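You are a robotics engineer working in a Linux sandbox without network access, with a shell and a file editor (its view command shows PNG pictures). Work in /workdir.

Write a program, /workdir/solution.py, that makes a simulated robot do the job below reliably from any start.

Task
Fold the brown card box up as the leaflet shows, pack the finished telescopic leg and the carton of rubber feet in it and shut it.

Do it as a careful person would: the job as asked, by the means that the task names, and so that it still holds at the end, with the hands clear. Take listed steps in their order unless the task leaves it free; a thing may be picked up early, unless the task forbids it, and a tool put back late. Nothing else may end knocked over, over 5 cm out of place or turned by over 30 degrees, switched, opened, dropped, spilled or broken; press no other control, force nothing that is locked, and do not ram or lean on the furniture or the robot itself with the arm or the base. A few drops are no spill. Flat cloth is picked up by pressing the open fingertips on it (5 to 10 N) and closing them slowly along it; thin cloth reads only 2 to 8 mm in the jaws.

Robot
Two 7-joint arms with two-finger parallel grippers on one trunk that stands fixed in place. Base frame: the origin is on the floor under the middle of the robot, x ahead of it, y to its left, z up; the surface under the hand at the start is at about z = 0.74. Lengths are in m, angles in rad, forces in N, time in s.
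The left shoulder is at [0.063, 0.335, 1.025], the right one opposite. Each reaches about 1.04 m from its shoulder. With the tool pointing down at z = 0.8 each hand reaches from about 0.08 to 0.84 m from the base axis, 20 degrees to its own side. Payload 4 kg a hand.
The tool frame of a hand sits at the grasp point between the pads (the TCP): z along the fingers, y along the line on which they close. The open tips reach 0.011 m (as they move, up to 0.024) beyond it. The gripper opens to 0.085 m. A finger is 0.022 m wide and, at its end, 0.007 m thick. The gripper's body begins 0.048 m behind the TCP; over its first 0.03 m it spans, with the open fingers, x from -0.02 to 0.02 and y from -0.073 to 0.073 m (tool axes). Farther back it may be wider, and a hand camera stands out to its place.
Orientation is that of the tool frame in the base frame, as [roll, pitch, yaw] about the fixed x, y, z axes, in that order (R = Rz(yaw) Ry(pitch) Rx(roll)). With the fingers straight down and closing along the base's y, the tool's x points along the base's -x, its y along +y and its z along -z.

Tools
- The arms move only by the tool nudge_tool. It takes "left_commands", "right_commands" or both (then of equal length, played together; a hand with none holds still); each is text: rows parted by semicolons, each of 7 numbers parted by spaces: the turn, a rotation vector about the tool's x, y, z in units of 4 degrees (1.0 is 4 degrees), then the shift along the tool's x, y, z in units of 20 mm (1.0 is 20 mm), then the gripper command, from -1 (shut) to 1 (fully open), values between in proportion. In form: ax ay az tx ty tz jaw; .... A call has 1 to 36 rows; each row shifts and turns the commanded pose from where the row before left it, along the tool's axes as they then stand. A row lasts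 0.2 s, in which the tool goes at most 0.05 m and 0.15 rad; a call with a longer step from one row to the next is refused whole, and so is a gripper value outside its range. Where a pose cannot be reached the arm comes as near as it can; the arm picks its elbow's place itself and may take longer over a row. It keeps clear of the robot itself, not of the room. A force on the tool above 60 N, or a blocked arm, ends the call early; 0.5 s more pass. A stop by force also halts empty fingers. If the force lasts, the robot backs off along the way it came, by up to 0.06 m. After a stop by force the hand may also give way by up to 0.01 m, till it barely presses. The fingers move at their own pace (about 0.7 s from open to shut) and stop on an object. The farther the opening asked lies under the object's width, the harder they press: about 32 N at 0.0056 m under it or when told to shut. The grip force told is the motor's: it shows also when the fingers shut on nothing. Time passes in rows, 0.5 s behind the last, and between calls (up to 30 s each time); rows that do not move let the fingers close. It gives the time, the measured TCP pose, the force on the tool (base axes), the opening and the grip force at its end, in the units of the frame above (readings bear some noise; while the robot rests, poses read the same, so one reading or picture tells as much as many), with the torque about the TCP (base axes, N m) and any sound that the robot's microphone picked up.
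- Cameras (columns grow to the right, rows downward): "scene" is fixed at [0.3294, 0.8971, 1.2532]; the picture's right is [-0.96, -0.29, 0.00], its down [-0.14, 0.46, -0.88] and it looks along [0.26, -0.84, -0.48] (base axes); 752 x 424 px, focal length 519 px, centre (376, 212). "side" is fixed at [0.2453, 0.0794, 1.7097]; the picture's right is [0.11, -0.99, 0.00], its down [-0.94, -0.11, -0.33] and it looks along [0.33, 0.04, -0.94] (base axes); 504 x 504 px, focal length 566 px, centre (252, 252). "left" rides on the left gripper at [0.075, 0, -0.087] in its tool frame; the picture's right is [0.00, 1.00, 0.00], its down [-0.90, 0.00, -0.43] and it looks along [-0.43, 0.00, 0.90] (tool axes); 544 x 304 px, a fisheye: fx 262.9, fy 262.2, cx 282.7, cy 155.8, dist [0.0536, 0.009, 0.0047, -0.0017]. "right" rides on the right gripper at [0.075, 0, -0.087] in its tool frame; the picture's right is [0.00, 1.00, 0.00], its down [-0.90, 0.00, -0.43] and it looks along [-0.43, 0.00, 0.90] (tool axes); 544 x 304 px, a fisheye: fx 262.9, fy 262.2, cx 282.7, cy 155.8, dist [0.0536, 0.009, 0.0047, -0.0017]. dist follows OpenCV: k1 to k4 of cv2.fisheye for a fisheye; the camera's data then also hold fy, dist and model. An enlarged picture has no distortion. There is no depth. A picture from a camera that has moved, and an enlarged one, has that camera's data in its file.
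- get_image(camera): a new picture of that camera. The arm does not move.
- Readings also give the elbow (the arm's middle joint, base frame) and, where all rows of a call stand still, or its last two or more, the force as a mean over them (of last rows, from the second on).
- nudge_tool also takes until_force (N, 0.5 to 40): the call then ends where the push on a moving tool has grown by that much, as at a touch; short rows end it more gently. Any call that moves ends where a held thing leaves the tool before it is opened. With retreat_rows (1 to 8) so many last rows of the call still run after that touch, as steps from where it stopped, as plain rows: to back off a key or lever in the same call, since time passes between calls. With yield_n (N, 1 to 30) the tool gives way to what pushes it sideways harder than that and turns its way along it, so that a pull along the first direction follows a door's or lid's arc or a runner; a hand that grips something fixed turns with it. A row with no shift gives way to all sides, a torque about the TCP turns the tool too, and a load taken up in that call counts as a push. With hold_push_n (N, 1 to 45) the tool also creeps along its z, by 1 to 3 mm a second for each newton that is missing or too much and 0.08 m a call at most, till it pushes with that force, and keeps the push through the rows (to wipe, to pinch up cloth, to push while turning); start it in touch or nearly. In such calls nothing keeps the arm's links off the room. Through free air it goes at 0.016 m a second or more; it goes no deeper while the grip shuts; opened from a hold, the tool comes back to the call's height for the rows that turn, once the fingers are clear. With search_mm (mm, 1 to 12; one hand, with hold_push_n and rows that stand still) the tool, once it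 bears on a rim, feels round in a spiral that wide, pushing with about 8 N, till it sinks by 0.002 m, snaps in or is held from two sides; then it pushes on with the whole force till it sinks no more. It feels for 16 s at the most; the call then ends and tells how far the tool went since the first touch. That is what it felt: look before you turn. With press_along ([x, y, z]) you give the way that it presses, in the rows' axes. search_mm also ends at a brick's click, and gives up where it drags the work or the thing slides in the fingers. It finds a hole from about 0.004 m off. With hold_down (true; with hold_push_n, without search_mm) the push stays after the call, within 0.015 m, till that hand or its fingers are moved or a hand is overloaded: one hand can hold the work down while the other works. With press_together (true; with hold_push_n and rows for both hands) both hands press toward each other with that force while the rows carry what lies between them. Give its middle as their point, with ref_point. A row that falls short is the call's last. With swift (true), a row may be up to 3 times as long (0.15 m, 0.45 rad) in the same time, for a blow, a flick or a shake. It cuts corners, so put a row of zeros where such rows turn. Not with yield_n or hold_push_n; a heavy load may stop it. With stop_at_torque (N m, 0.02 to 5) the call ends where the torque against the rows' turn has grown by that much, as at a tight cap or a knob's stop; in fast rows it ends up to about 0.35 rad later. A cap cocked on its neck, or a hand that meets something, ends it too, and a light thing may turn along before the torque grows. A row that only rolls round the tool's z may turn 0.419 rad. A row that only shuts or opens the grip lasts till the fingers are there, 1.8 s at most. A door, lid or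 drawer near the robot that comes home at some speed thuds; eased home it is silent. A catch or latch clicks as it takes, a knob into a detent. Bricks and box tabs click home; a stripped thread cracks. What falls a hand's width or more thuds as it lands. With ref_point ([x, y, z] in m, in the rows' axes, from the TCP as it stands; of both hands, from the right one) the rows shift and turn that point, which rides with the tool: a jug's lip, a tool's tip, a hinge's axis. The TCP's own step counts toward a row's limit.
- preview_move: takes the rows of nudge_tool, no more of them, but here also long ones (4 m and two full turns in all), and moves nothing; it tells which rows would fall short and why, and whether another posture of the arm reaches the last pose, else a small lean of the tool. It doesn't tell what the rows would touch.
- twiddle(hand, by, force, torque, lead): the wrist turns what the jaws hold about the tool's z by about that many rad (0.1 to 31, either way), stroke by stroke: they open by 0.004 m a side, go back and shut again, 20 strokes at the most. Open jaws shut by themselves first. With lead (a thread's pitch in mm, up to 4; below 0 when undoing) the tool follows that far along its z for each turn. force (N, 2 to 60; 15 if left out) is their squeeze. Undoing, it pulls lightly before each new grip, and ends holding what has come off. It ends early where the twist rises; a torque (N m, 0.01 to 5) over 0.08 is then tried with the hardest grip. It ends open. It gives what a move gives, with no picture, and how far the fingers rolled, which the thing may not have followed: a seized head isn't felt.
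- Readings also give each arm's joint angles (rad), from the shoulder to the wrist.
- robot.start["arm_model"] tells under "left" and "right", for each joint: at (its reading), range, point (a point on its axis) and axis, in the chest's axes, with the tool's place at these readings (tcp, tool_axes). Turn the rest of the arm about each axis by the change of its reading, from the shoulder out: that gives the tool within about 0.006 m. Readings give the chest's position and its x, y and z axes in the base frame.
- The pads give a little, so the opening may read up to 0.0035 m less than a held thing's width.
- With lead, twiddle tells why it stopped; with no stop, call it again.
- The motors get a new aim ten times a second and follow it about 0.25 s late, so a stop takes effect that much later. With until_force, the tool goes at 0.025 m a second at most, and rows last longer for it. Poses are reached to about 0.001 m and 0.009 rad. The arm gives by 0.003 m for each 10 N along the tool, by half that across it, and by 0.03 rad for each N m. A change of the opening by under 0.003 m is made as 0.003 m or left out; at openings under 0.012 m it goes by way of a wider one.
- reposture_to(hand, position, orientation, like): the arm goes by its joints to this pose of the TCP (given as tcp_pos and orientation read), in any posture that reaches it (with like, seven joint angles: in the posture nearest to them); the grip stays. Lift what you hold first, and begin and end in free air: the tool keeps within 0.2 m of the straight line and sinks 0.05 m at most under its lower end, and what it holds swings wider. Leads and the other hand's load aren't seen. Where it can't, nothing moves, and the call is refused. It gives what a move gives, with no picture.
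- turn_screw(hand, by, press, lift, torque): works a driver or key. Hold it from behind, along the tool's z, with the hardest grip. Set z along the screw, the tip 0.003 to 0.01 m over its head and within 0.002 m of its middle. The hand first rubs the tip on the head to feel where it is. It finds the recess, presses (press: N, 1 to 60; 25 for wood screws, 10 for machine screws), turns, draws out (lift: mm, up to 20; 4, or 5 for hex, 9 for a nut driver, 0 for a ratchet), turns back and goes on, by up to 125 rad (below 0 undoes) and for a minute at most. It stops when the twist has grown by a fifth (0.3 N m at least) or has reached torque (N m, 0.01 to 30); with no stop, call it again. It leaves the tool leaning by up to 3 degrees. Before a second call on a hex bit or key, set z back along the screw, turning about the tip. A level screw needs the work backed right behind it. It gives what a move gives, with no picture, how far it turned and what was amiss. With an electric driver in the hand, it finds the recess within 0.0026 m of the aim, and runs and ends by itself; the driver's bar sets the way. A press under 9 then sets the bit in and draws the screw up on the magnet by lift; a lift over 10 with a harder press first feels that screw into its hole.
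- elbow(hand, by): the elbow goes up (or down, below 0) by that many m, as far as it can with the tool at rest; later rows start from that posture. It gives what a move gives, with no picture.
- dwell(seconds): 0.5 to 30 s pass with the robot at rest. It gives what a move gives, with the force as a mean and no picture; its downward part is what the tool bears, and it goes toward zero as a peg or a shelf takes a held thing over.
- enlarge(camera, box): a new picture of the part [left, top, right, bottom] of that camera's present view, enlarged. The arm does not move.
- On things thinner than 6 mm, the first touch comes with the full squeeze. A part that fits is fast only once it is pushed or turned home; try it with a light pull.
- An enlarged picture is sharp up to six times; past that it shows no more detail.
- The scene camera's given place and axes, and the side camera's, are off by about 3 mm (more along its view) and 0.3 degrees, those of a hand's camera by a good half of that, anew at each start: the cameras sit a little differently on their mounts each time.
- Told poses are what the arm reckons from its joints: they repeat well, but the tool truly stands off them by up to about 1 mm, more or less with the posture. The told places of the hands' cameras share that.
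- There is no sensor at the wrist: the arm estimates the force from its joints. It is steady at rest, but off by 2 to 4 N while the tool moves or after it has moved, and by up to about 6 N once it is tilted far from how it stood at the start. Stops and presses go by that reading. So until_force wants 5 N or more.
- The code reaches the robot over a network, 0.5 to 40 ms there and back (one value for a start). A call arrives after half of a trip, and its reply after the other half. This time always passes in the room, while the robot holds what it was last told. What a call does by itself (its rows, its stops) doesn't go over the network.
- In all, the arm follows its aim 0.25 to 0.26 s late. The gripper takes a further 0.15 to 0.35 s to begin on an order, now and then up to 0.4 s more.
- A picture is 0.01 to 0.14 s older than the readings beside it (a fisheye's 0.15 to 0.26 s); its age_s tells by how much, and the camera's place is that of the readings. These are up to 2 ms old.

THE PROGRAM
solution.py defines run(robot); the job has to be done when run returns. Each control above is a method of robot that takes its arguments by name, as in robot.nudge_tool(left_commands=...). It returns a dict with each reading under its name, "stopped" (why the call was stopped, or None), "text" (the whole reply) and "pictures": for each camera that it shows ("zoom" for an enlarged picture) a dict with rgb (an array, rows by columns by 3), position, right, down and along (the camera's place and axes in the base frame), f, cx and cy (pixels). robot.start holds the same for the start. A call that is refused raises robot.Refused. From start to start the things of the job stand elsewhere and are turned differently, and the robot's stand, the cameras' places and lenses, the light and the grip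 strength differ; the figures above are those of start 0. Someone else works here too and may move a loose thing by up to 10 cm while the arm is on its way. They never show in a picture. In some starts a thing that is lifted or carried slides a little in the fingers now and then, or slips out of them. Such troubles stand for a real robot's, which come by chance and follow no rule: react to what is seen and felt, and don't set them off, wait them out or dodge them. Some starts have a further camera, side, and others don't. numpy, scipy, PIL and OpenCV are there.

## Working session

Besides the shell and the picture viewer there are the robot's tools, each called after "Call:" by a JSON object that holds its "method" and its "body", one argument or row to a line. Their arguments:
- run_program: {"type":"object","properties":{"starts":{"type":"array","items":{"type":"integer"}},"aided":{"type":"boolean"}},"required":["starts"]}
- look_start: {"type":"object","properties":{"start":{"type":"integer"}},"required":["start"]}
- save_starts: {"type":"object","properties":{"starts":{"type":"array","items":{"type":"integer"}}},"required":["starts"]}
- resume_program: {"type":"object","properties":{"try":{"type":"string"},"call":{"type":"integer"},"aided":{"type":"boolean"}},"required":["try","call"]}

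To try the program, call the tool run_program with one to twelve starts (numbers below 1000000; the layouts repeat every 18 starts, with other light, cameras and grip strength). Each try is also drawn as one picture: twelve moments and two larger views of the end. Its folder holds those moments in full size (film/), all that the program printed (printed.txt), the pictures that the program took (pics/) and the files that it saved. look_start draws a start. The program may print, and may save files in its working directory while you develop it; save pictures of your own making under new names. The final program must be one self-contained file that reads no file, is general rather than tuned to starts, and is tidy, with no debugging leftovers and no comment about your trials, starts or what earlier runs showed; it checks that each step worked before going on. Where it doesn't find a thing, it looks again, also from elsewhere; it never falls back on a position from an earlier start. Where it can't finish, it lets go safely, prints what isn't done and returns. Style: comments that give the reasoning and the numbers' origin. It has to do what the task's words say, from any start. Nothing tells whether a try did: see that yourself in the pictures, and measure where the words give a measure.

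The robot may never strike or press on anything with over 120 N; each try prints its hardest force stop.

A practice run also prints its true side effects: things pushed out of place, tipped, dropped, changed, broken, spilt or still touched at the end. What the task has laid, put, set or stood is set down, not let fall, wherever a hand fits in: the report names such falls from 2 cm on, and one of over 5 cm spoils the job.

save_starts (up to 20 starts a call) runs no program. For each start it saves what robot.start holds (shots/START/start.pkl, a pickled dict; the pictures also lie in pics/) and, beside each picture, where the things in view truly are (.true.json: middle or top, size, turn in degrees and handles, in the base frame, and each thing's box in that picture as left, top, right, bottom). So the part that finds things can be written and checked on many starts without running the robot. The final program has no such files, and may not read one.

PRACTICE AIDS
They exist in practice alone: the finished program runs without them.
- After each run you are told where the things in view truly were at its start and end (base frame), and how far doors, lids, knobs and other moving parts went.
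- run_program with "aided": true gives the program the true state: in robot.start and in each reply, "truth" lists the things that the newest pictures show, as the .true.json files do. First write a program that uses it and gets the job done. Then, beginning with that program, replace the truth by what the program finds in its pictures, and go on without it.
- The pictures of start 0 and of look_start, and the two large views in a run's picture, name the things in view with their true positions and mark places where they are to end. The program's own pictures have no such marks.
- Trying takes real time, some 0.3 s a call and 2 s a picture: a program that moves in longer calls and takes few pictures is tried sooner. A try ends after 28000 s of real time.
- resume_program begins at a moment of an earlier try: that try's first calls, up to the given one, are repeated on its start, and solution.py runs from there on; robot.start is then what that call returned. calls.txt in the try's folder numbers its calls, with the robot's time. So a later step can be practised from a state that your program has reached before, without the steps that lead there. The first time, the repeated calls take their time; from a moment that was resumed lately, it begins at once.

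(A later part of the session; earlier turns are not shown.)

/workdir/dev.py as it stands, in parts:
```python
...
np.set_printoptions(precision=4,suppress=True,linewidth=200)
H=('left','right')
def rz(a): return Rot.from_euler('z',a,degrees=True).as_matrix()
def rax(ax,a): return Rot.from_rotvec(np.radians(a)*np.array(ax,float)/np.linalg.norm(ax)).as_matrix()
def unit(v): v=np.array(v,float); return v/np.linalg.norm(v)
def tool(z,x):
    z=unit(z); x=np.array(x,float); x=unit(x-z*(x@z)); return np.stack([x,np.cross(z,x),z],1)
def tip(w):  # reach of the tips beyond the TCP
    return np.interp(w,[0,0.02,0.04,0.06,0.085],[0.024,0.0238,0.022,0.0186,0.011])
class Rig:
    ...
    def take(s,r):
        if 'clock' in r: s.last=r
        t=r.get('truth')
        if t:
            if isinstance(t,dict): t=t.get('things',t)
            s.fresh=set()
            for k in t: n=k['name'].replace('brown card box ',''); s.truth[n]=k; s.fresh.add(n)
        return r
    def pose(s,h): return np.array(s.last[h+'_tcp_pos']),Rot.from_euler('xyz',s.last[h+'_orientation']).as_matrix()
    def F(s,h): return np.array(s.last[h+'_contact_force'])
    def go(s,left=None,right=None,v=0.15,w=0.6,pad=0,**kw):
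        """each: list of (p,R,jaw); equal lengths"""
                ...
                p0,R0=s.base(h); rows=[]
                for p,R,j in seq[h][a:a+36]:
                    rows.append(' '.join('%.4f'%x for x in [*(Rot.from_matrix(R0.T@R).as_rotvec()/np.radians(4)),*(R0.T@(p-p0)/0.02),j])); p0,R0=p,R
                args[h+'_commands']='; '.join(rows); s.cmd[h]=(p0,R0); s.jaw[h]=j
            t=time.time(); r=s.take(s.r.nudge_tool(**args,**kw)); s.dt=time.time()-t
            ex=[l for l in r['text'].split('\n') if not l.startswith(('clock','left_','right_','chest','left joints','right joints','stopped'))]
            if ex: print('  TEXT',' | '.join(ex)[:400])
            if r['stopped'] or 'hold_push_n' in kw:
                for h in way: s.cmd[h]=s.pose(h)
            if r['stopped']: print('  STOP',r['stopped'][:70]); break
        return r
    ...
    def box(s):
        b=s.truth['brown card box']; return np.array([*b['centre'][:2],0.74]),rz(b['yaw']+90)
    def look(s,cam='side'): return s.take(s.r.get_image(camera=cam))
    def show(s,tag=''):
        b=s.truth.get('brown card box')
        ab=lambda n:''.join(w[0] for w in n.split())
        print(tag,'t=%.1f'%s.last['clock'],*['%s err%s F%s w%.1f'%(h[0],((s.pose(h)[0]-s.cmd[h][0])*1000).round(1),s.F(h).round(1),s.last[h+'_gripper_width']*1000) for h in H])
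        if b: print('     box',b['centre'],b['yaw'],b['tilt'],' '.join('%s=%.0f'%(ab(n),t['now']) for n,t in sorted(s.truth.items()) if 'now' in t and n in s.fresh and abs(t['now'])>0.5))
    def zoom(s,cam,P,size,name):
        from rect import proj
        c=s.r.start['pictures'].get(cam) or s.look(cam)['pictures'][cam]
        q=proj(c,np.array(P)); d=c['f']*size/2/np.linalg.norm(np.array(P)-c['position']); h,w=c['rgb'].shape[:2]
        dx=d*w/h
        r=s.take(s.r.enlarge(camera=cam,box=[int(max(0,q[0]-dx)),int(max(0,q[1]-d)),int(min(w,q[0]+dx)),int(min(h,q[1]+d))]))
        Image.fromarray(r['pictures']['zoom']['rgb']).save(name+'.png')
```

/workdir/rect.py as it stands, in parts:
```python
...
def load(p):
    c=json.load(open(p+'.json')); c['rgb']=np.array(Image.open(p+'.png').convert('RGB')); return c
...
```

```bash
cd /workdir; cat >> dev.py <<'E'

class Arm:
    def __init__(s,m,chest,axes):
        A=np.array(axes).T
        s.at=np.array(m['at']); s.lim=np.array(m['range']); s.pt=np.array(m['point'])@A.T+chest; s.ax=np.array(m['axis'])@A.T
        s.ax/=np.linalg.norm(s.ax,axis=1)[:,None]
        s.tcp=A@np.array(m['tcp'])+chest; s.R=Rot.from_matrix(A@np.array(m['tool_axes']).T).as_matrix()
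    def fk(s,q):
        Rs=Rot.from_rotvec(s.ax*(np.array(q)-s.at)[:,None]).as_matrix()
        R=np.eye(3); t=np.zeros(3); P=[];A=[]
        for i in range(7):
            P.append(R@s.pt[i]+t); A.append(R@s.ax[i]); t=t+R@(s.pt[i]-Rs[i]@s.pt[i]); R=R@Rs[i]
        return R@s.tcp+t,R@s.R,np.array(P),np.array(A)
    def ik(s,p,R,q0,wt=np.array([.3,.3,1,.3,.6,.3,.05]),it=80):
        q=np.array(q0,float)
        for k in range(it):
            p1,R1,P,A=s.fk(q)
            e=np.r_[p-p1,0.3*Rot.from_matrix(R@R1.T).as_rotvec()]
            J=np.vstack([np.cross(A,p1-P).T,0.3*A.T]); Ji=J.T@np.linalg.inv(J@J.T+1e-5*np.eye(6))
            mid=s.lim.mean(1); half=(s.lim[:,1]-s.lim[:,0])/2; x=(q-mid)/half
            gr=-(wt*x+2*x**7)*0.3*(k<it-8)
            d=Ji@e+gr-Ji@(J@gr); q=np.clip(q+d*min(1,0.4/np.abs(d).max()),s.lim[:,0],s.lim[:,1])
        return q,np.linalg.norm(e)
    def best(s,p,R):
        out=[]
        az=np.arctan2(*(p-0.31*R[:,2]-s.pt[1])[[1,0]])*s.ax[0][2]
        for j7 in (-2,0,2):
            q,e=s.ik(p,R,[az,0.5,0,1.5,0,1.2,j7],it=50)
            x=(q-s.lim.mean(1))/((s.lim[:,1]-s.lim[:,0])/2)
            out.append((e*1000+np.abs(x).max()+0.3*abs(x[2]),tuple(q)))
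        return np.array(min(out)[1]),min(out)[0]
def arms():
    import pickle
    st=pickle.load(open('/workdir/shots/0/start.pkl','rb'))
    return {h:Arm(st['arm_model'][h],np.array(st['chest position']),st['chest axes']) for h in H}
ARM=arms()
def repose(s,h,p,R,q=None):
    if q is None: q,c=ARM[h].best(p,R)
    r=s.take(s.r.reposture_to(hand=h,position=[float(x) for x in p],orientation=[float(x) for x in Rot.from_matrix(R).as_euler('xyz')],like=[float(x) for x in q]))
    s.cmd[h]=(np.array(p),R)
    print('  repose',h,q.round(2),np.array(r[h+'_joint angles']).round(2),r['stopped'],((s.pose(h)[0]-p)*1000).round(1))
Rig.repose=repose
E
cat > solution.py <<'E'
import sys; sys.path.insert(0,'/workdir')
from dev import *
def run(robot):
    g=Rig(robot)
    o,B=g.box(); W=lambda u,v,z:o+B@np.array([u,v,z])/1000
    U,V,Z=B.T
    DL=tool(-Z,V); DR=tool(rax(U,20)@-Z,-V)
    g.repose('left',W(0,170,200),DL); g.repose('right',W(0,-60,200),DR)
    g.go(left=(W(0,170,34),DL,-1),right=(W(0,-30,40),DR,-1)); g.show('above')
    g.go(left=(W(0,170,10),DL),until_force=6,v=0.01); g.show('touch'); print(g.pose('left')[0])
    g.go(left=(g.cmd['left'][0]+[0,0,0.0007],DL)); g.show('free')
    g.go(right=(W(0,-30,10),DR),until_force=8,v=0.01); g.show('touch'); print(g.pose('right')[0])
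    g.go(right=(g.cmd['right'][0]-[0,0,0.008],DR),v=0.01); g.show('press')
    g.go(left=(g.cmd['left'][0]-0.02*V,DL),until_force=5,v=0.01); g.show('edge'); p=g.cmd['left'][0]; print(B.T@(p-o))
    g.zoom('scene',W(0,100,30),0.2,'a')
    L=0.0535
    for a in [0,5,10,15,20,30,40,50,60]:
        t=np.radians(a)
        g.go(left=(p-V*(L*(1-np.cos(t))+0.002)+Z*L*np.sin(t)*min(1,1.3-a/100),DL),v=0.02); g.show('arc%d'%a)
    g.zoom('scene',W(0,100,30),0.2,'b')
    for v in [120,110,100,90,80,90,100,110,120,130,140,150,160]:
        g.go(left=(W(0,v,24+30),DL),v=0.04); g.show('v%d'%v)
    g.zoom('scene',W(0,100,30),0.2,'c')
    g.go(left=(W(0,170,150),DL),right=(W(0,-30,150),DR)); g.show('end')
E
cat > last.sh <<'E'
#!/bin/bash
d=$(ls -d /workdir/runs/* | tail -1); echo $d; cat $d/printed.txt | sed ':a;N;$!ba;s/\n     box/ | box/g' | cut -c1-${1:-220}
E
cat > mos.py <<'E'
import sys,glob,os
from PIL import Image, ImageDraw
a=sys.argv[1:]; cols=int(a[0]); w=int(a[1]); d=sorted(glob.glob('/workdir/runs/*'))[-1]
fs=[]
for n in a[2:]: fs+=sorted(glob.glob(n if '/' in n and os.path.exists(n.split('/')[0]) and not n.startswith('pics') else d+'/'+n+'.png'))
ims=[Image.open(f).convert('RGB') for f in fs]; ims=[i.resize((w,int(w*i.height/i.width)),Image.LANCZOS) for i in ims]; h=max(i.height for i in ims)
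M=Image.new('RGB',(cols*w,h*((len(ims)+cols-1)//cols)))
for k,i in enumerate(ims): ImageDraw.Draw(i).text((3,3),os.path.basename(fs[k])[:-4],fill=(255,0,0)); M.paste(i,(k%cols*w,k//cols*h))
M.save('/workdir/v1.png')
E
chmod +x last.sh
```

```text
(no output)
```

Call:
{"method": "run_program", "body": {
  "starts": [8],
  "aided": true
}}

```text
start 8: the program ran to its end; ended at 59 s after 34 calls; force stops 0; side effects: none; picture: runs/006_start8/film.png
truly, at the start (base frame, m): brown card box middle [0.463, 0.151, 0.741], turned -81.0 degrees; finished telescopic leg middle [0.431, -0.073, 0.76], turned 3.0 degrees; brown card box inside top [0.465, 0.151, 0.743], turned -81.0 degrees; carton of rubber feet middle [0.43, -0.136, 0.76], turned 3.0 degrees; brown card box left back ear middle [0.535, 0.287, 0.741], turned to 0.0 degrees (shut 90.0, open 0.0); brown card box left side middle [0.444, 0.273, 0.741], turned to 0.0 degrees (shut 90.0, open 0.0); order board middle [0.439, -0.105, 0.752], turned -87.0 degrees; brown card box left lid wing middle [0.628, 0.289, 0.741], turned to 0.0 degrees (shut 90.0, open 0.0); brown card box left front ear middle [0.353, 0.258, 0.741], turned to -0.0 degrees (shut 90.0, open 0.0); brown card box back wall middle [0.555, 0.165, 0.741], turned to -0.0 degrees (shut 90.0, open 0.0); brown card box right side middle [0.482, 0.029, 0.741], turned to 0.0 degrees (shut 90.0, open 0.0); brown card box lid middle [0.642, 0.179, 0.741], turned to -0.0 degrees (shut 90.0, open 0.0); brown card box right back ear middle [0.573, 0.043, 0.741], turned to 0.0 degrees (shut 90.0, open 0.0); brown card box right front ear middle [0.39, 0.015, 0.741], turned to -0.0 degrees (shut 90.0, open 0.0); brown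 card box front wall middle [0.371, 0.137, 0.741], turned to -0.0 degrees (shut 90.0, open 0.0); brown card box lid flap middle [0.724, 0.191, 0.741], turned to 0.0 degrees (shut 90.0, open 0.0)
truly, at the end (base frame, m): brown card box middle [0.463, 0.149, 0.741], turned -81.0 degrees; finished telescopic leg middle [0.431, -0.073, 0.76], turned 3.0 degrees; brown card box inside top [0.465, 0.149, 0.743], turned -81.0 degrees; carton of rubber feet middle [0.43, -0.136, 0.76], turned 3.0 degrees; brown card box left side middle [0.444, 0.271, 0.742], turned to 0.6 degrees (shut 90.0, open 0.0); brown card box left front ear middle [0.353, 0.256, 0.742], turned to 0.0 degrees (shut 90.0, open 0.0); brown card box left back ear middle [0.535, 0.285, 0.742], turned to 0.0 degrees (shut 90.0, open 0.0); brown card box right side middle [0.483, 0.028, 0.742], turned to 0.0 degrees (shut 90.0, open 0.0); brown card box front wall middle [0.371, 0.135, 0.742], turned to 0.0 degrees (shut 90.0, open 0.0); brown card box back wall middle [0.556, 0.164, 0.741], turned to 0.0 degrees (shut 90.0, open 0.0); brown card box wall top middle [0.342, 0.13, 0.742], turned to -0.0 degrees (shut 90.0, open 0.0); brown card box right front ear middle [0.391, 0.013, 0.742], turned to -0.0 degrees (shut 90.0, open 0.0); brown card box right back ear middle [0.574, 0.042, 0.742], turned to 0.0 degrees (shut 90.0, open 0.0); brown card box inner wall middle [0.313, 0.125, 0.742], turned to -0.0 degrees (shut 90.0, open 0.0); brown card box lid middle [0.642, 0.178, 0.742], turned to -0.0 degrees (shut 90.0, open 0.0); brown card box left lid wing middle [0.628, 0.288, 0.742], turned to 0.0 degrees (shut 90.0, open 0.0)
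truly, parts that move: brown card box left back ear turns from 90 (shut) to 0 (open) degrees: 0 at the start, 0 to 0 on the way, 0 at the end; brown card box left side turns from 90 (shut) to 0 (open) degrees: 0 at the start, 0 to 0.6 on the way, 0.6 at the end; brown card box left lid wing turns from 90 (shut) to 0 (open) degrees: 0 at the start, 0 to 0 on the way, 0 at the end; brown card box left front ear turns from 90 (shut) to 0 (open) degrees: -0 at the start, -0 to -0 on the way, 0 at the end; brown card box back wall turns from 90 (shut) to 0 (open) degrees: -0 at the start, -0 to -0 on the way, 0 at the end; brown card box right side turns from 90 (shut) to 0 (open) degrees: 0 at the start, 0 to 0 on the way, 0 at the end; brown card box lid turns from 90 (shut) to 0 (open) degrees: -0 at the start, -0 to -0 on the way, -0 at the end; brown card box right back ear turns from 90 (shut) to 0 (open) degrees: 0 at the start, 0 to 0 on the way, 0 at the end
.2 0.  8. ] F[-1.3  0.5  0.2] w0.0
     box [0.463, 0.149, 0.741] -81.0 0 ls=1
arc40 t=43.3 l err[ 0.1  0.2 -0.5] F[ 0.   1.1 -0.7] w0.0 r err[0.2 0.  8. ] F[-1.6  0.4  0.5] w0.0
     box [0.463, 0.149, 0.741] -81.0 0 ls=1
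arc50 t=44.3 l err[0.2 0.1 0.1] F[-0.7 -0.4 -0.7] w0.0 r err[0.2 0.  8. ] F[-1.5  0.5  0.5] w0.0
     box [0.463, 0.149, 0.741] -81.0 0 ls=1
arc60 t=45.2 l err[ 0.1  0.3 -0.1] F[-0.6 -1.  -0.3] w0.0 r err[0.2 0.  8. ] F[-1.5  0.4  0.3] w0.0
     box [0.463, 0.149, 0.741] -81.0 0 ls=1
v120 t=46.3 l err[ 0.1 -0.3 -0.3] F[ 2.8 -0.5  1.4] w0.0 r err[0.2 0.  8. ] F[-1.5  0.5  0.2] w0.0
     box [0.463, 0.149, 0.741] -81.0 0 ls=1
v110 t=47.3 l err[-0.1  0.4 -0.1] F[ 0.8 -1.   1.3] w0.0 r err[0.2 0.1 8. ] F[-1.4  0.5  0.1] w0.0
     box [0.463, 0.149, 0.741] -81.0 0 ls=1
v100 t=48.2 l err[-0.3 -0.6 -0.1] F[0.  0.  0.1] w0.0 r err[0.2 0.1 8. ] F[-1.6  0.5  0.3] w0.0
     box [0.463, 0.149, 0.741] -81.0 0 ls=1
v90 t=49.1 l err[-0.4  0.4  0.1] F[ 0.  -0.2 -0.5] w0.0 r err[0.2 0.1 8. ] F[-1.5  0.5  0.4] w0.0
     box [0.463, 0.149, 0.741] -81.0 0 ls=1
v80 t=50.0 l err[0.3 0.2 0.3] F[ 0.1  0.4 -0.4] w0.0 r err[0.2 0.1 8. ] F[-1.4  0.6  0.3] w0.0
     box [0.463, 0.149, 0.741] -81.0 0 ls=1
v90 t=51.0 l err[-0.4  0.4 -0.2] F[ 0.9 -0.3  0.1] w0.0 r err[0.2 0.1 8. ] F[-1.4  0.7  0.1] w0.0
     box [0.463, 0.149, 0.741] -81.0 0 ls=1
v100 t=51.9 l err[-0.3 -0.8 -0.1] F[-0.4 -0.2  0.3] w0.0 r err[0.2 0.1 8. ] F[-1.5  0.6  0.4] w0.0
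     box [0.463, 0.149, 0.741] -81.0 0 ls=1
v110 t=52.8 l err[-0.8 -0.5  0. ] F[ 0.2 -0.9 -2.5] w0.0 r err[0.2 0.1 8. ] F[-1.5  0.6  0.3] w0.0
     box [0.463, 0.149, 0.741] -81.0 0 ls=1
v120 t=53.7 l err[-0.1 -0.1  0. ] F[ 2.6  1.6 -1. ] w0.0 r err[0.2 0.1 8. ] F[-1.4  0.6  0.3] w0.0
     box [0.463, 0.149, 0.741] -81.0 0 ls=1
v130 t=54.7 l err[-0.5 -0.4 -0.1] F[-0.7 -1.4  0.8] w0.0 r err[0.2 0.1 8. ] F[-1.3  0.6  0.6] w0.0
     box [0.463, 0.149, 0.741] -81.0 0 ls=1
v140 t=55.6 l err[ 0.2  0.  -0.1] F[-1.  -0.7 -0.5] w0.0 r err[0.2 0.1 8. ] F[-1.5  0.6  0.3] w0.0
     box [0.463, 0.149, 0.741] -81.0 0 ls=1
v150 t=56.5 l err[ 0.1 -0.4 -0.6] F[ 0.6 -0.6  0.5] w0.0 r err[0.2 0.1 8. ] F[-1.6  0.5  0.4] w0.0
     box [0.463, 0.149, 0.741] -81.0 0 ls=1
v160 t=57.4 l err[ 0.  -0.5 -0.6] F[ 0.7 -0.4  0.2] w0.0 r err[0.2 0.1 8. ] F[-1.4  0.6  0.5] w0.0
     box [0.463, 0.149, 0.741] -81.0 0 ls=1
end t=59.2 l err[-0.3  0.7 -0.5] F[1.  0.3 1.2] w0.0 r err[ 0.  -0.7  7.7] F[-0.5  0.8 -0.6] w0.0
     box [0.463, 0.149, 0.741] -81.0 0 ls=1
```

```bash
cd /workdir; ./last.sh | head -32; python3 mos.py 3 500 a b c
```

```text
/workdir/runs/006_start8
  repose left [ 0.07  0.28  0.06  1.89 -0.02  0.96 -1.73] [ 0.07  0.28  0.05  1.89 -0.02  0.97 -1.73] None [-0.1  0.2  0.8]
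  repose right [ 0.58  0.64 -0.09  1.37 -0.3   0.98 -1.91] [ 0.6   0.64 -0.06  1.37 -0.32  0.99 -1.9 ] None [-0.1 -0.1  0. ]
above t=28.0 l err[ 0.4 -0.  -0.8] F[-1.5 -1.2  0.4] w0.0 r err[0.2 1.1 0.5] F[-1.2  0.8 -0.9] w0.0 | box [0.463, 0.151, 0.741] -81.0 0 
  STOP stopped in row 7 (left hand): the force on the tool changed by as much
touch t=29.9 l err[0. 0. 0.] F[ 1.8 -0.5  1. ] w0.0 r err[-0.3  0.3  0.2] F[-1.1  0.5 -1.7] w0.0 | box [0.463, 0.151, 0.741] -81.0 0 
[0.4363 0.3189 0.7637]
free t=30.6 l err[0.  0.1 0.4] F[ 0.6  2.4 -1.9] w0.0 r err[-0.3  0.3  0.1] F[-1.4  0.5 -1.7] w0.0 | box [0.463, 0.151, 0.741] -81.0 0 
  STOP stopped in row 9 (right hand): the force on the tool changed by as muc
touch t=33.0 l err[0.1 0.  0.4] F[ 0.8  2.1 -2.1] w0.0 r err[0. 0. 0.] F[-1.7  0.7  0.2] w0.0 | box [0.463, 0.151, 0.741] -81.0 0 
[0.4683 0.1216 0.7689]
press t=34.3 l err[ 0.  -0.1  0.5] F[ 0.8  2.3 -2.2] w0.0 r err[0.1 0.1 7.6] F[-3.8 -2.3 11.7] w0.0 | box [0.463, 0.151, 0.741] -81.0 0 
  STOP stopped in row 9 (left hand): the force on the tool changed by as much
edge t=36.6 l err[0. 0. 0.] F[ 0.2 -1.4 -0.3] w0.0 r err[0.2 0.  8. ] F[-1.7  0.7 -0.4] w0.0 | box [0.463, 0.15, 0.741] -81.0 0 
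[0.0002 0.1603 0.0251]
arc0 t=37.6 l err[-0.2  0.2  0.1] F[1. 1. 0.] w0.0 r err[0.2 0.  8. ] F[-1.6  0.3  0.5] w0.0 | box [0.463, 0.149, 0.741] -81.0 0 
arc5 t=38.5 l err[ 0.1 -0.4 -0.3] F[-1.9  0.7 -1.3] w0.0 r err[0.2 0.  8. ] F[-1.4  0.3  0.3] w0.0 | box [0.463, 0.149, 0.741] -81.0 0 ls=1
arc10 t=39.4 l err[-0.  -0.6  0. ] F[ 0.7 -1.9 -0.8] w0.0 r err[0.2 0.  8. ] F[-1.6  0.3  0.5] w0.0 | box [0.463, 0.149, 0.741] -81.0 0 ls=1
arc15 t=40.4 l err[-0.2  0.4 -0.6] F[ 1.3 -1.1 -0.1] w0.0 r err[0.2 0.  8. ] F[-1.3  0.3  0.4] w0.0 | box [0.463, 0.149, 0.741] -81.0 0 ls=1
arc20 t=41.3 l err[ 0.4 -0.4 -0.3] F[ 0.6  0.  -0.4] w0.0 r err[0.2 0.  8. ] F[-1.5  0.4  0.2] w0.0 | box [0.463, 0.149, 0.741] -81.0 0 ls=1
arc30 t=42.4 l err[ 0.3  0.3 -0.6] F[ 1.1  0.4 -1.3] w0.0 r err[0.2 0.  8. ] F[-1.3  0.5  0.2] w0.0 | box [0.463, 0.149, 0.741] -81.0 0 ls=1
arc40 t=43.3 l err[ 0.1  0.2 -0.5] F[ 0.   1.1 -0.7] w0.0 r err[0.2 0.  8. ] F[-1.6  0.4  0.5] w0.0 | box [0.463, 0.149, 0.741] -81.0 0 ls=1
arc50 t=44.3 l err[0.2 0.1 0.1] F[-0.7 -0.4 -0.7] w0.0 r err[0.2 0.  8. ] F[-1.5  0.5  0.5] w0.0 | box [0.463, 0.149, 0.741] -81.0 0 ls=1
arc60 t=45.2 l err[ 0.1  0.3 -0.1] F[-0.6 -1.  -0.3] w0.0 r err[0.2 0.  8. ] F[-1.5  0.4  0.3] w0.0 | box [0.463, 0.149, 0.741] -81.0 0 ls=1
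v120 t=46.3 l err[ 0.1 -0.3 -0.3] F[ 2.8 -0.5  1.4] w0.0 r err[0.2 0.  8. ] F[-1.5  0.5  0.2] w0.0 | box [0.463, 0.149, 0.741] -81.0 0 ls=1
v110 t=47.3 l err[-0.1  0.4 -0.1] F[ 0.8 -1.   1.3] w0.0 r err[0.2 0.1 8. ] F[-1.4  0.5  0.1] w0.0 | box [0.463, 0.149, 0.741] -81.0 0 ls=1
v100 t=48.2 l err[-0.3 -0.6 -0.1] F[0.  0.  0.1] w0.0 r err[0.2 0.1 8. ] F[-1.6  0.5  0.3] w0.0 | box [0.463, 0.149, 0.741] -81.0 0 ls=1
v90 t=49.1 l err[-0.4  0.4  0.1] F[ 0.  -0.2 -0.5] w0.0 r err[0.2 0.1 8. ] F[-1.5  0.5  0.4] w0.0 | box [0.463, 0.149, 0.741] -81.0 0 ls=1
v80 t=50.0 l err[0.3 0.2 0.3] F[ 0.1  0.4 -0.4] w0.0 r err[0.2 0.1 8. ] F[-1.4  0.6  0.3] w0.0 | box [0.463, 0.149, 0.741] -81.0 0 ls=1
v90 t=51.0 l err[-0.4  0.4 -0.2] F[ 0.9 -0.3  0.1] w0.0 r err[0.2 0.1 8. ] F[-1.4  0.7  0.1] w0.0 | box [0.463, 0.149, 0.741] -81.0 0 ls=1
v100 t=51.9 l err[-0.3 -0.8 -0.1] F[-0.4 -0.2  0.3] w0.0 r err[0.2 0.1 8. ] F[-1.5  0.6  0.4] w0.0 | box [0.463, 0.149, 0.741] -81.0 0 ls=1
v110 t=52.8 l err[-0.8 -0.5  0. ] F[ 0.2 -0.9 -2.5] w0.0 r err[0.2 0.1 8. ] F[-1.5  0.6  0.3] w0.0 | box [0.463, 0.149, 0.741] -81.0 0 ls=1
```

View /workdir/v1.png

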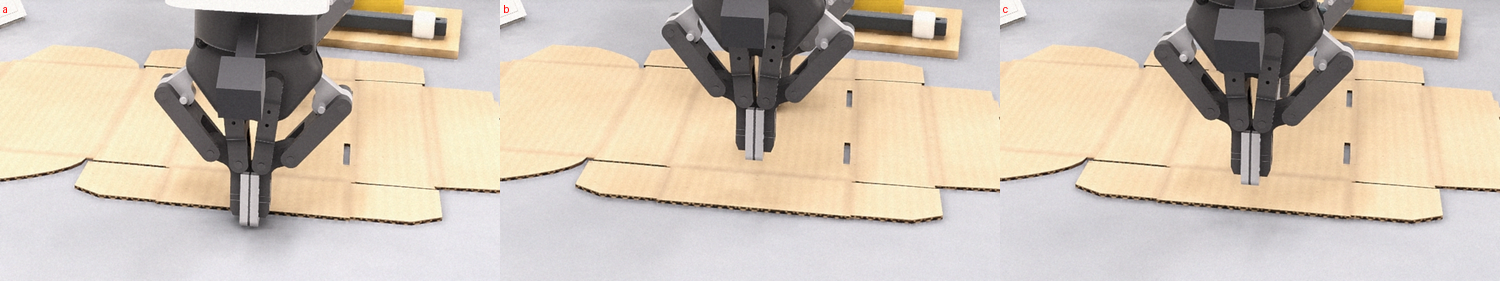

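```bash
cd /workdir; python3 - <<'E'
s=open('dev.py').read()
s=s.replace("H=('left','right')","""H=('left','right')
import builtins
def print(*a,**k):
    with open('log.txt','a') as f: builtins.print(*a,file=f,**k)""")
s=s.replace("for h in way: s.cmd[h]=s.pose(h)","for h in H: s.cmd[h]=s.pose(h)")
s=s.replace("print('  STOP',r['stopped'][:70])","print('  STOP',r['stopped'][11:60])")
a=s.index("    def show("); b=s.index("    def zoom(")
s=s[:a]+'''    def show(s,tag=''):
        b=s.truth.get('brown card box')
        ab=lambda n:''.join(w[0] for w in n.split())
        f=lambda v:' '.join('%.1f'%x for x in v)
        o,B=s.frame if hasattr(s,'frame') else s.box()
        print(tag,*['%s(%s)F(%s)'%(h[0].upper(),f(B.T@(s.pose(h)[0]+s.pose(h)[1][:,2]*tip(s.last[h+'_gripper_width'])-o)*1000),' '.join('%.0f'%x for x in B.T@s.F(h))) for h in H],
          'box',*(B.T@(np.array(b['centre'])-o)*1000).round().astype(int),int(b['yaw']+90),b['tilt'],' '.join('%s=%.0f'%(ab(n),t['now']) for n,t in sorted(s.truth.items()) if 'now' in t and n in s.fresh and abs(t['now'])>0.5))
'''+s[b:]
open('dev.py','w').write(s)
E
sed -i 's#cat $d/printed.txt |#cat $d/log.txt |#' last.sh
cat > solution.py <<'E'
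import sys; sys.path.insert(0,'/workdir')
from dev import *
def run(robot):
    g=Rig(robot)
    o,B=g.frame=g.box(); W=lambda u,v,z:o+B@np.array([u,v,z])/1000
    U,V,Z=B.T
    DL=tool(-Z,V); DR=tool(rax(U,20)@-Z,-V)
    g.repose('left',W(0,170,200),DL); g.repose('right',W(0,-60,200),DR)
    g.go(left=(W(0,170,34),DL,-1),right=(W(0,-30,40),DR,-1)); g.show('above')
    g.go(left=(W(0,170,10),DL),until_force=6,v=0.01); g.show('touch')
    g.go(left=(g.cmd['left'][0]+[0,0,0.0005],DL)); g.show('free')
    g.go(right=(W(0,-30,10),DR),until_force=8,v=0.01); g.show('touch')
    g.go(right=(None,None),pad=4,hold_push_n=20,hold_down=True,press_along=list(DR.T@-Z)); g.show('press')
    g.go(left=(g.cmd['left'][0]-0.02*V,DL),until_force=5,v=0.01); g.show('edge'); p=g.cmd['left'][0]
    L=0.0535
    for a in [0,5,10,15,20,30,40,50,60]:
        t=np.radians(a)
        g.go(left=(p-V*(L*(1-np.cos(t))+0.003)+Z*L*np.sin(t)*min(1,1.3-a/100),DL),v=0.02); g.show('arc%d'%a)
    g.zoom('scene',W(0,100,30),0.2,'b')
    for v in [120,110,100,90,80,90,100,110,120,130,140,150,160]:
        g.go(left=(W(0,v,24+30),DL),v=0.04); g.show('v%d'%v)
    g.go(left=(W(0,170,150),DL),right=(W(0,-30,150),DR)); g.show('end')
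E
```

```text
(no output)
```

Call:
{"method": "run_program", "body": {
  "starts": [8],
  "aided": true
}}

```text
start 8: the program ran to its end; ended at 59 s after 32 calls; force stops 0; side effects: none; picture: runs/007_start8/film.png
truly, at the start (base frame, m): brown card box middle [0.463, 0.151, 0.741], turned -81.0 degrees; finished telescopic leg middle [0.431, -0.073, 0.76], turned 3.0 degrees; brown card box inside top [0.465, 0.151, 0.743], turned -81.0 degrees; carton of rubber feet middle [0.43, -0.136, 0.76], turned 3.0 degrees; brown card box left back ear middle [0.535, 0.287, 0.741], turned to 0.0 degrees (shut 90.0, open 0.0); brown card box left side middle [0.444, 0.273, 0.741], turned to 0.0 degrees (shut 90.0, open 0.0); order board middle [0.439, -0.105, 0.752], turned -87.0 degrees; brown card box left lid wing middle [0.628, 0.289, 0.741], turned to 0.0 degrees (shut 90.0, open 0.0); brown card box left front ear middle [0.353, 0.258, 0.741], turned to -0.0 degrees (shut 90.0, open 0.0); brown card box back wall middle [0.555, 0.165, 0.741], turned to -0.0 degrees (shut 90.0, open 0.0); brown card box right side middle [0.482, 0.029, 0.741], turned to 0.0 degrees (shut 90.0, open 0.0); brown card box lid middle [0.642, 0.179, 0.741], turned to -0.0 degrees (shut 90.0, open 0.0); brown card box right back ear middle [0.573, 0.043, 0.741], turned to 0.0 degrees (shut 90.0, open 0.0); brown card box right front ear middle [0.39, 0.015, 0.741], turned to -0.0 degrees (shut 90.0, open 0.0); brown card box front wall middle [0.371, 0.137, 0.741], turned to -0.0 degrees (shut 90.0, open 0.0); brown card box lid flap middle [0.724, 0.191, 0.741], turned to 0.0 degrees (shut 90.0, open 0.0)
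truly, at the end (base frame, m): brown card box middle [0.463, 0.152, 0.741], turned -81.0 degrees; finished telescopic leg middle [0.431, -0.073, 0.76], turned 3.0 degrees; brown card box inside top [0.465, 0.152, 0.743], turned -81.0 degrees; carton of rubber feet middle [0.43, -0.136, 0.76], turned 3.0 degrees; brown card box left side middle [0.445, 0.273, 0.742], turned to 0.0 degrees (shut 90.0, open 0.0); brown card box right side middle [0.482, 0.03, 0.742], turned to 0.0 degrees (shut 90.0, open 0.0); brown card box front wall middle [0.371, 0.137, 0.742], turned to 0.0 degrees (shut 90.0, open 0.0); brown card box back wall middle [0.556, 0.166, 0.742], turned to 0.0 degrees (shut 90.0, open 0.0); brown card box left front ear middle [0.353, 0.259, 0.742], turned to 0.0 degrees (shut 90.0, open 0.0); brown card box left back ear middle [0.536, 0.287, 0.742], turned to 0.1 degrees (shut 90.0, open 0.0); brown card box wall top middle [0.342, 0.133, 0.742], turned to -0.0 degrees (shut 90.0, open 0.0); brown card box right front ear middle [0.391, 0.016, 0.742], turned to 0.0 degrees (shut 90.0, open 0.0); brown card box right back ear middle [0.574, 0.044, 0.742], turned to 0.0 degrees (shut 90.0, open 0.0); brown card box inner wall middle [0.313, 0.128, 0.742], turned to -0.0 degrees (shut 90.0, open 0.0); brown card box lid middle [0.643, 0.179, 0.742], turned to -0.0 degrees (shut 90.0, open 0.0); brown card box right lid wing middle [0.663, 0.07, 0.742], turned to 0.0 degrees (shut 90.0, open 0.0)
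truly, parts that move: brown card box left back ear turns from 90 (shut) to 0 (open) degrees: 0 at the start, 0 to 0.1 on the way, 0.1 at the end; brown card box left side turns from 90 (shut) to 0 (open) degrees: 0 at the start, 0 to 8.8 on the way, 0 at the end; brown card box left lid wing turns from 90 (shut) to 0 (open) degrees: 0 at the start, 0 to 0 on the way, -0 at the end; brown card box left front ear turns from 90 (shut) to 0 (open) degrees: -0 at the start, -0 to -0 on the way, 0 at the end; brown card box back wall turns from 90 (shut) to 0 (open) degrees: -0 at the start, -0 to -0 on the way, 0 at the end; brown card box right side turns from 90 (shut) to 0 (open) degrees: 0 at the start, 0 to 0 on the way, 0 at the end; brown card box lid turns from 90 (shut) to 0 (open) degrees: -0 at the start, -0 to -0 on the way, -0 at the end; brown card box right back ear turns from 90 (shut) to 0 (open) degrees: 0 at the start, 0 to 0 on the way, 0 at the end
```

```bash
cd /workdir; ./last.sh
```

```text
/workdir/runs/007_start8
  repose left [ 0.07  0.28  0.06  1.89 -0.02  0.96 -1.73] [ 0.07  0.28  0.06  1.9  -0.02  0.96 -1.74] None [-0.2 -0.2  0.4]
  repose right [ 0.58  0.64 -0.09  1.37 -0.3   0.98 -1.91] [ 0.61  0.63 -0.05  1.38 -0.33  0.99 -1.9 ] None [ 0.  -0.2 -0.5]
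above L(0.5 169.5 9.6)F(-1 -1 -0) R(-0.4 -21.2 17.1)F(-1 1 -1) box 0 0 1 9 0 
  STOP row 8 (left hand): the force on the tool changed 
touch L(0.3 169.5 -0.3)F(1 -0 0) R(-0.4 -21.8 17.3)F(-1 1 -2) box 0 0 1 9 0 
free L(0.1 169.4 -0.2)F(1 2 -2) R(-0.4 -21.8 17.3)F(-1 1 -2) box 0 0 1 9 0 
  STOP row 9 (right hand): the force on the tool changed
touch L(0.1 169.4 -0.2)F(1 2 -2) R(0.2 -21.8 6.2)F(-2 1 0) box 0 0 1 9 0 
press L(-0.2 169.4 0.0)F(1 2 -2) R(0.8 -21.3 5.8)F(-7 -4 20) box 0 0 1 9 0 
  STOP row 8 (left hand): the force on the tool changed 
edge L(0.0 160.6 0.7)F(0 0 -0) R(0.8 -21.3 5.8)F(-7 -4 20) box 0 0 1 9 0 
arc0 L(0.0 160.6 0.5)F(-1 7 1) R(1.1 -21.0 6.1)F(-7 -4 20) box 0 0 1 9 0 
arc5 L(0.0 160.5 4.2)F(-2 6 -2) R(1.1 -21.0 6.1)F(-7 -4 20) box 0 0 1 9 0 ls=4
arc10 L(0.0 159.9 8.7)F(0 4 -2) R(1.2 -21.0 6.1)F(-7 -4 20) box 0 0 1 9 0 ls=9
arc15 L(0.4 155.4 13.8)F(0 -1 -0) R(1.2 -21.0 6.1)F(-7 -4 20) box 0 1 1 9 0 
arc20 L(0.1 154.3 18.1)F(1 -1 -0) R(1.2 -21.0 6.1)F(-7 -3 20) box 0 1 1 9 0 
arc30 L(-0.1 150.3 26.7)F(-0 -1 -1) R(1.2 -20.9 6.1)F(-7 -3 20) box 0 1 1 9 0 
arc40 L(0.0 145.2 30.9)F(1 1 0) R(1.3 -20.9 6.1)F(-7 -3 20) box 0 1 1 9 0 
arc50 L(0.1 138.3 32.9)F(1 0 -0) R(1.3 -20.9 6.1)F(-7 -3 20) box 1 1 1 9 0 
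arc60 L(-0.1 131.1 32.5)F(-1 -1 0) R(1.3 -20.9 6.1)F(-6 -3 20) box 1 1 1 9 0 
v120 L(-0.7 119.9 29.5)F(2 0 0) R(1.3 -20.8 6.1)F(-7 -3 20) box 1 1 1 9 0 
v110 L(-1.1 110.7 29.2)F(-0 -1 1) R(1.4 -20.8 6.1)F(-6 -3 20) box 1 1 1 9 0 
v100 L(-0.8 100.4 29.5)F(-0 0 0) R(1.4 -20.8 6.1)F(-6 -3 20) box 1 1 1 9 0 
v90 L(-0.6 90.2 29.6)F(1 -0 1) R(1.5 -20.7 6.1)F(-6 -3 20) box 1 1 1 9 0 
v80 L(-0.7 79.6 29.5)F(1 -0 -1) R(1.5 -20.7 6.1)F(-6 -3 19) box 1 1 1 9 0 
v90 L(-0.5 90.1 29.6)F(0 -0 0) R(1.5 -20.7 6.1)F(-6 -3 20) box 1 1 1 9 0 
v100 L(-0.2 100.3 29.5)F(-2 -0 -2) R(1.5 -20.7 6.1)F(-6 -3 20) box 1 1 1 9 0 
v110 L(-0.6 110.5 29.7)F(1 -2 -1) R(1.6 -20.6 6.1)F(-6 -3 19) box 1 1 1 9 0 
v120 L(-0.4 120.0 29.4)F(-2 -1 -1) R(1.6 -20.6 6.1)F(-6 -3 20) box 1 1 1 9 0 
v130 L(-0.8 130.0 29.5)F(1 0 -1) R(1.6 -20.6 6.1)F(-6 -3 20) box 1 1 1 9 0 
v140 L(-0.3 139.9 29.3)F(1 0 -1) R(1.6 -20.6 6.1)F(-6 -3 20) box 1 1 1 9 0 
v150 L(-0.2 149.6 29.6)F(0 -2 -0) R(1.6 -20.5 6.1)F(-6 -3 20) box 1 1 1 9 0 
v160 L(-0.2 160.0 29.1)F(1 -1 -1) R(1.7 -20.5 6.1)F(-6 -3 20) box 1 1 1 9 0 
end L(-0.3 170.4 125.5)F(0 0 2) R(-0.8 -22.1 114.5)F(-1 0 -1) box 0 1 1 9 0 
```

```bash
cd /workdir; cat > solution.py <<'E'
import sys; sys.path.insert(0,'/workdir')
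from dev import *
def run(robot):
    g=Rig(robot)
    o,B=g.frame=g.box(); W=lambda u,v,z:o+B@np.array([u,v,z])/1000
    U,V,Z=B.T
    DL=tool(-Z,V); DR=tool(rax(U,20)@-Z,-V)
    g.repose('left',W(0,170,200),DL); g.repose('right',W(0,-60,200),DR)
    g.go(left=(W(0,170,34),DL,-1),right=(W(0,-30,40),DR,-1))
    g.go(left=(W(0,170,10),DL),until_force=6,v=0.01)
    g.go(left=(g.cmd['left'][0]+[0,0,0.0003],DL))
    g.go(right=(W(0,-30,10),DR),until_force=8,v=0.01)
    g.go(right=(None,None),pad=4,hold_push_n=25,hold_down=True,press_along=list(DR.T@-Z)); g.show('press')
    g.go(left=(g.cmd['left'][0]-0.02*V,DL),until_force=5,v=0.01); g.show('edge'); p=g.cmd['left'][0]
    L=0.0535
    P=lambda a:(p-V*(L*(1-np.cos(np.radians(a)))+0.006)+Z*L*np.sin(np.radians(a))*min(1,1.3-a/100),DL)
    g.go(left=P(0),v=0.02); g.show('push')
    for aa in [(5,10,15),(20,),(25,30),(40,),(50,),(60,)]:
        g.go(left=[P(a) for a in aa],v=0.04); g.show('arc%d'%aa[-1])
    for v in [120,110,108,100,90,80]:
        g.go(left=(W(0,v,24+35),DL),v=0.04); g.show('v%d'%v)
        if v<115:
            g.go(left=(W(0,v+15,24+35),DL),v=0.04); g.show('   back')
            g.go(left=(W(0,150,24+35),DL),v=0.04); g.show('   free')
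    for i in range(3):
        g.take(robot.dwell(seconds=10)); g.show('dwell')
    g.zoom('scene',W(0,100,30),0.2,'b')
    g.go(left=(W(0,170,150),DL),right=(W(0,-30,150),DR)); g.show('end')
E
```

```text
(no output)
```

Call:
{"method": "run_program", "body": {
  "starts": [8],
  "aided": true
}}

```text
start 8: the program ran to its end; ended at 99 s after 36 calls; force stops 0; side effects: none; picture: runs/008_start8/film.png
truly, at the start (base frame, m): brown card box middle [0.463, 0.151, 0.741], turned -81.0 degrees; finished telescopic leg middle [0.431, -0.073, 0.76], turned 3.0 degrees; brown card box inside top [0.465, 0.151, 0.743], turned -81.0 degrees; carton of rubber feet middle [0.43, -0.136, 0.76], turned 3.0 degrees; brown card box left back ear middle [0.535, 0.287, 0.741], turned to 0.0 degrees (shut 90.0, open 0.0); brown card box left side middle [0.444, 0.273, 0.741], turned to 0.0 degrees (shut 90.0, open 0.0); order board middle [0.439, -0.105, 0.752], turned -87.0 degrees; brown card box left lid wing middle [0.628, 0.289, 0.741], turned to 0.0 degrees (shut 90.0, open 0.0); brown card box left front ear middle [0.353, 0.258, 0.741], turned to -0.0 degrees (shut 90.0, open 0.0); brown card box back wall middle [0.555, 0.165, 0.741], turned to -0.0 degrees (shut 90.0, open 0.0); brown card box right side middle [0.482, 0.029, 0.741], turned to 0.0 degrees (shut 90.0, open 0.0); brown card box lid middle [0.642, 0.179, 0.741], turned to -0.0 degrees (shut 90.0, open 0.0); brown card box right back ear middle [0.573, 0.043, 0.741], turned to 0.0 degrees (shut 90.0, open 0.0); brown card box right front ear middle [0.39, 0.015, 0.741], turned to -0.0 degrees (shut 90.0, open 0.0); brown card box front wall middle [0.371, 0.137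, 0.741], turned to -0.0 degrees (shut 90.0, open 0.0); brown card box lid flap middle [0.724, 0.191, 0.741], turned to 0.0 degrees (shut 90.0, open 0.0)
truly, at the end (base frame, m): brown card box middle [0.465, 0.149, 0.741], turned -81.0 degrees; finished telescopic leg middle [0.431, -0.073, 0.76], turned 3.0 degrees; brown card box inside top [0.467, 0.149, 0.743], turned -81.0 degrees; carton of rubber feet middle [0.43, -0.136, 0.76], turned 3.0 degrees; brown card box left side middle [0.446, 0.269, 0.749], turned to 17.2 degrees (shut 90.0, open 0.0); brown card box front wall middle [0.373, 0.134, 0.742], turned to 0.1 degrees (shut 90.0, open 0.0); brown card box right side middle [0.484, 0.027, 0.742], turned to 0.1 degrees (shut 90.0, open 0.0); brown card box back wall middle [0.557, 0.163, 0.742], turned to 0.1 degrees (shut 90.0, open 0.0); brown card box left front ear middle [0.355, 0.255, 0.749], turned to -0.0 degrees (shut 90.0, open 0.0); brown card box left back ear middle [0.538, 0.283, 0.749], turned to 0.0 degrees (shut 90.0, open 0.0); brown card box wall top middle [0.344, 0.129, 0.742], turned to -0.0 degrees (shut 90.0, open 0.0); brown card box right front ear middle [0.393, 0.013, 0.742], turned to 0.0 degrees (shut 90.0, open 0.0); brown card box right back ear middle [0.576, 0.041, 0.742], turned to 0.1 degrees (shut 90.0, open 0.0); brown card box inner wall middle [0.315, 0.125, 0.742], turned to -0.0 degrees (shut 90.0, open 0.0); brown card box lid middle [0.644, 0.177, 0.742], turned to -0.2 degrees (shut 90.0, open 0.0); brown card box right lid wing middle [0.665, 0.067, 0.742], turned to -0.0 degrees (shut 90.0, open 0.0)
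truly, parts that move: brown card box left back ear turns from 90 (shut) to 0 (open) degrees: 0 at the start, 0 to 0 on the way, 0 at the end; brown card box left side turns from 90 (shut) to 0 (open) degrees: 0 at the start, 0 to 44.4 on the way, 17.2 at the end; brown card box left lid wing turns from 90 (shut) to 0 (open) degrees: 0 at the start, 0 to 0 on the way, 0 at the end; brown card box left front ear turns from 90 (shut) to 0 (open) degrees: -0 at the start, -0 to -0 on the way, -0 at the end; brown card box back wall turns from 90 (shut) to 0 (open) degrees: -0 at the start, -0 to 0.3 on the way, 0.1 at the end; brown card box right side turns from 90 (shut) to 0 (open) degrees: 0 at the start, 0 to 0.1 on the way, 0.1 at the end; brown card box lid turns from 90 (shut) to 0 (open) degrees: -0 at the start, -0.3 to -0 on the way, -0.2 at the end; brown card box right back ear turns from 90 (shut) to 0 (open) degrees: 0 at the start, 0 to 0.1 on the way, 0.1 at the end
```

```bash
cd /workdir; ./last.sh | grep -v -e STOP -e repose
```

```text
/workdir/runs/008_start8
press L(-0.4 170.0 0.0)F(1 -0 -2) R(0.9 -21.1 5.8)F(-9 -5 25) box 0 0 1 9 0 
edge L(-0.6 160.2 0.5)F(-0 0 -1) R(1.0 -21.1 5.8)F(-8 -5 25) box 0 0 1 9 0 
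push L(-0.3 160.2 0.2)F(0 12 -2) R(1.0 -21.1 5.8)F(-8 -5 25) box 0 0 1 9 0 
arc15 L(-0.1 158.7 13.1)F(2 11 -2) R(1.0 -21.1 5.8)F(-8 -5 25) box 0 0 1 9 0 ls=14
arc20 L(-0.3 157.4 17.8)F(2 10 0) R(1.1 -21.1 5.8)F(-8 -5 25) box 0 0 1 9 0 ls=20
arc30 L(-0.2 153.1 27.3)F(-0 10 3) R(1.1 -21.1 5.8)F(-8 -5 25) box 0 0 1 9 0 ls=31
arc40 L(-0.3 149.4 33.0)F(0 12 5) R(1.1 -21.1 5.8)F(-8 -5 25) box 0 0 1 9 0 ls=38
arc50 L(-0.3 145.4 37.4)F(-1 19 12) R(1.2 -21.2 5.8)F(-8 -5 25) box 0 0 1 9 0 ls=44
arc60 L(-0.3 127.0 32.4)F(-0 -1 1) R(3.7 -22.3 5.9)F(-7 -6 24) box 2 -3 1 9 0 ls=17
v120 L(0.3 120.5 34.8)F(-2 -0 -1) R(3.7 -22.3 5.9)F(-7 -5 24) box 2 -3 1 9 0 ls=17
v110 L(0.7 110.5 34.8)F(-1 -0 -1) R(3.8 -22.2 5.9)F(-7 -5 24) box 2 -3 1 9 0 ls=17
   back L(0.5 125.0 35.5)F(-1 -2 1) R(3.8 -22.2 5.9)F(-7 -6 25) box 2 -3 1 9 0 ls=17
   free L(0.3 150.5 34.4)F(-1 -1 0) R(3.8 -22.1 5.9)F(-7 -5 24) box 2 -3 1 9 0 ls=17
v108 L(0.5 107.8 35.1)F(-1 -0 -0) R(3.8 -22.1 5.9)F(-6 -5 24) box 2 -3 1 9 0 ls=17
   back L(0.5 122.9 35.2)F(0 -2 -1) R(3.9 -22.0 5.9)F(-6 -5 25) box 2 -3 1 9 0 ls=17
   free L(0.6 150.0 35.1)F(0 -0 -0) R(4.0 -22.0 5.9)F(-5 -5 24) box 2 -3 1 9 0 ls=17
v100 L(0.6 100.3 34.7)F(0 2 -2) R(4.0 -21.9 5.9)F(-5 -5 24) box 2 -3 1 9 0 ls=17
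   back L(0.1 115.8 35.0)F(1 0 -1) R(4.0 -21.9 5.9)F(-5 -5 24) box 2 -3 1 9 0 ls=17
   free L(0.2 150.1 34.7)F(-1 -2 0) R(4.0 -21.9 5.9)F(-5 -5 24) box 2 -3 1 9 0 ls=17
v90 L(-0.3 91.0 34.8)F(0 2 0) R(4.0 -21.8 5.9)F(-5 -5 24) box 2 -3 1 9 0 ls=17
   back L(0.1 105.7 35.3)F(0 -1 0) R(3.9 -21.9 5.9)F(-5 -5 25) box 2 -3 1 9 0 ls=17
   free L(0.3 150.6 35.3)F(-1 -1 -1) R(4.0 -21.9 5.9)F(-5 -5 25) box 2 -3 1 9 0 ls=17
v80 L(0.0 80.1 35.2)F(-2 1 -1) R(4.0 -21.8 5.9)F(-5 -5 24) box 2 -3 1 9 0 ls=17
   back L(0.1 95.3 34.8)F(1 1 0) R(4.0 -21.8 5.9)F(-5 -5 24) box 2 -3 1 9 0 ls=17
   free L(0.6 150.7 35.0)F(1 0 0) R(4.0 -21.7 5.9)F(-5 -4 24) box 3 -2 1 9 0 ls=17
dwell L(0.4 150.5 34.6)F(1 0 0) R(4.1 -21.5 5.9)F(-5 -4 24) box 3 -2 1 9 0 ls=17
dwell L(0.4 150.5 34.6)F(1 0 1) R(4.3 -21.2 6.0)F(-4 -4 24) box 3 -2 1 9 0 ls=17
dwell L(0.4 150.5 34.6)F(1 0 1) R(4.3 -21.1 6.0)F(-4 -4 24) box 3 -2 1 9 0 ls=17
end L(1.0 171.0 125.9)F(1 -1 -2) R(-1.0 -22.3 110.3)F(-1 1 -2) box 2 -2 1 9 0 ls=17
```

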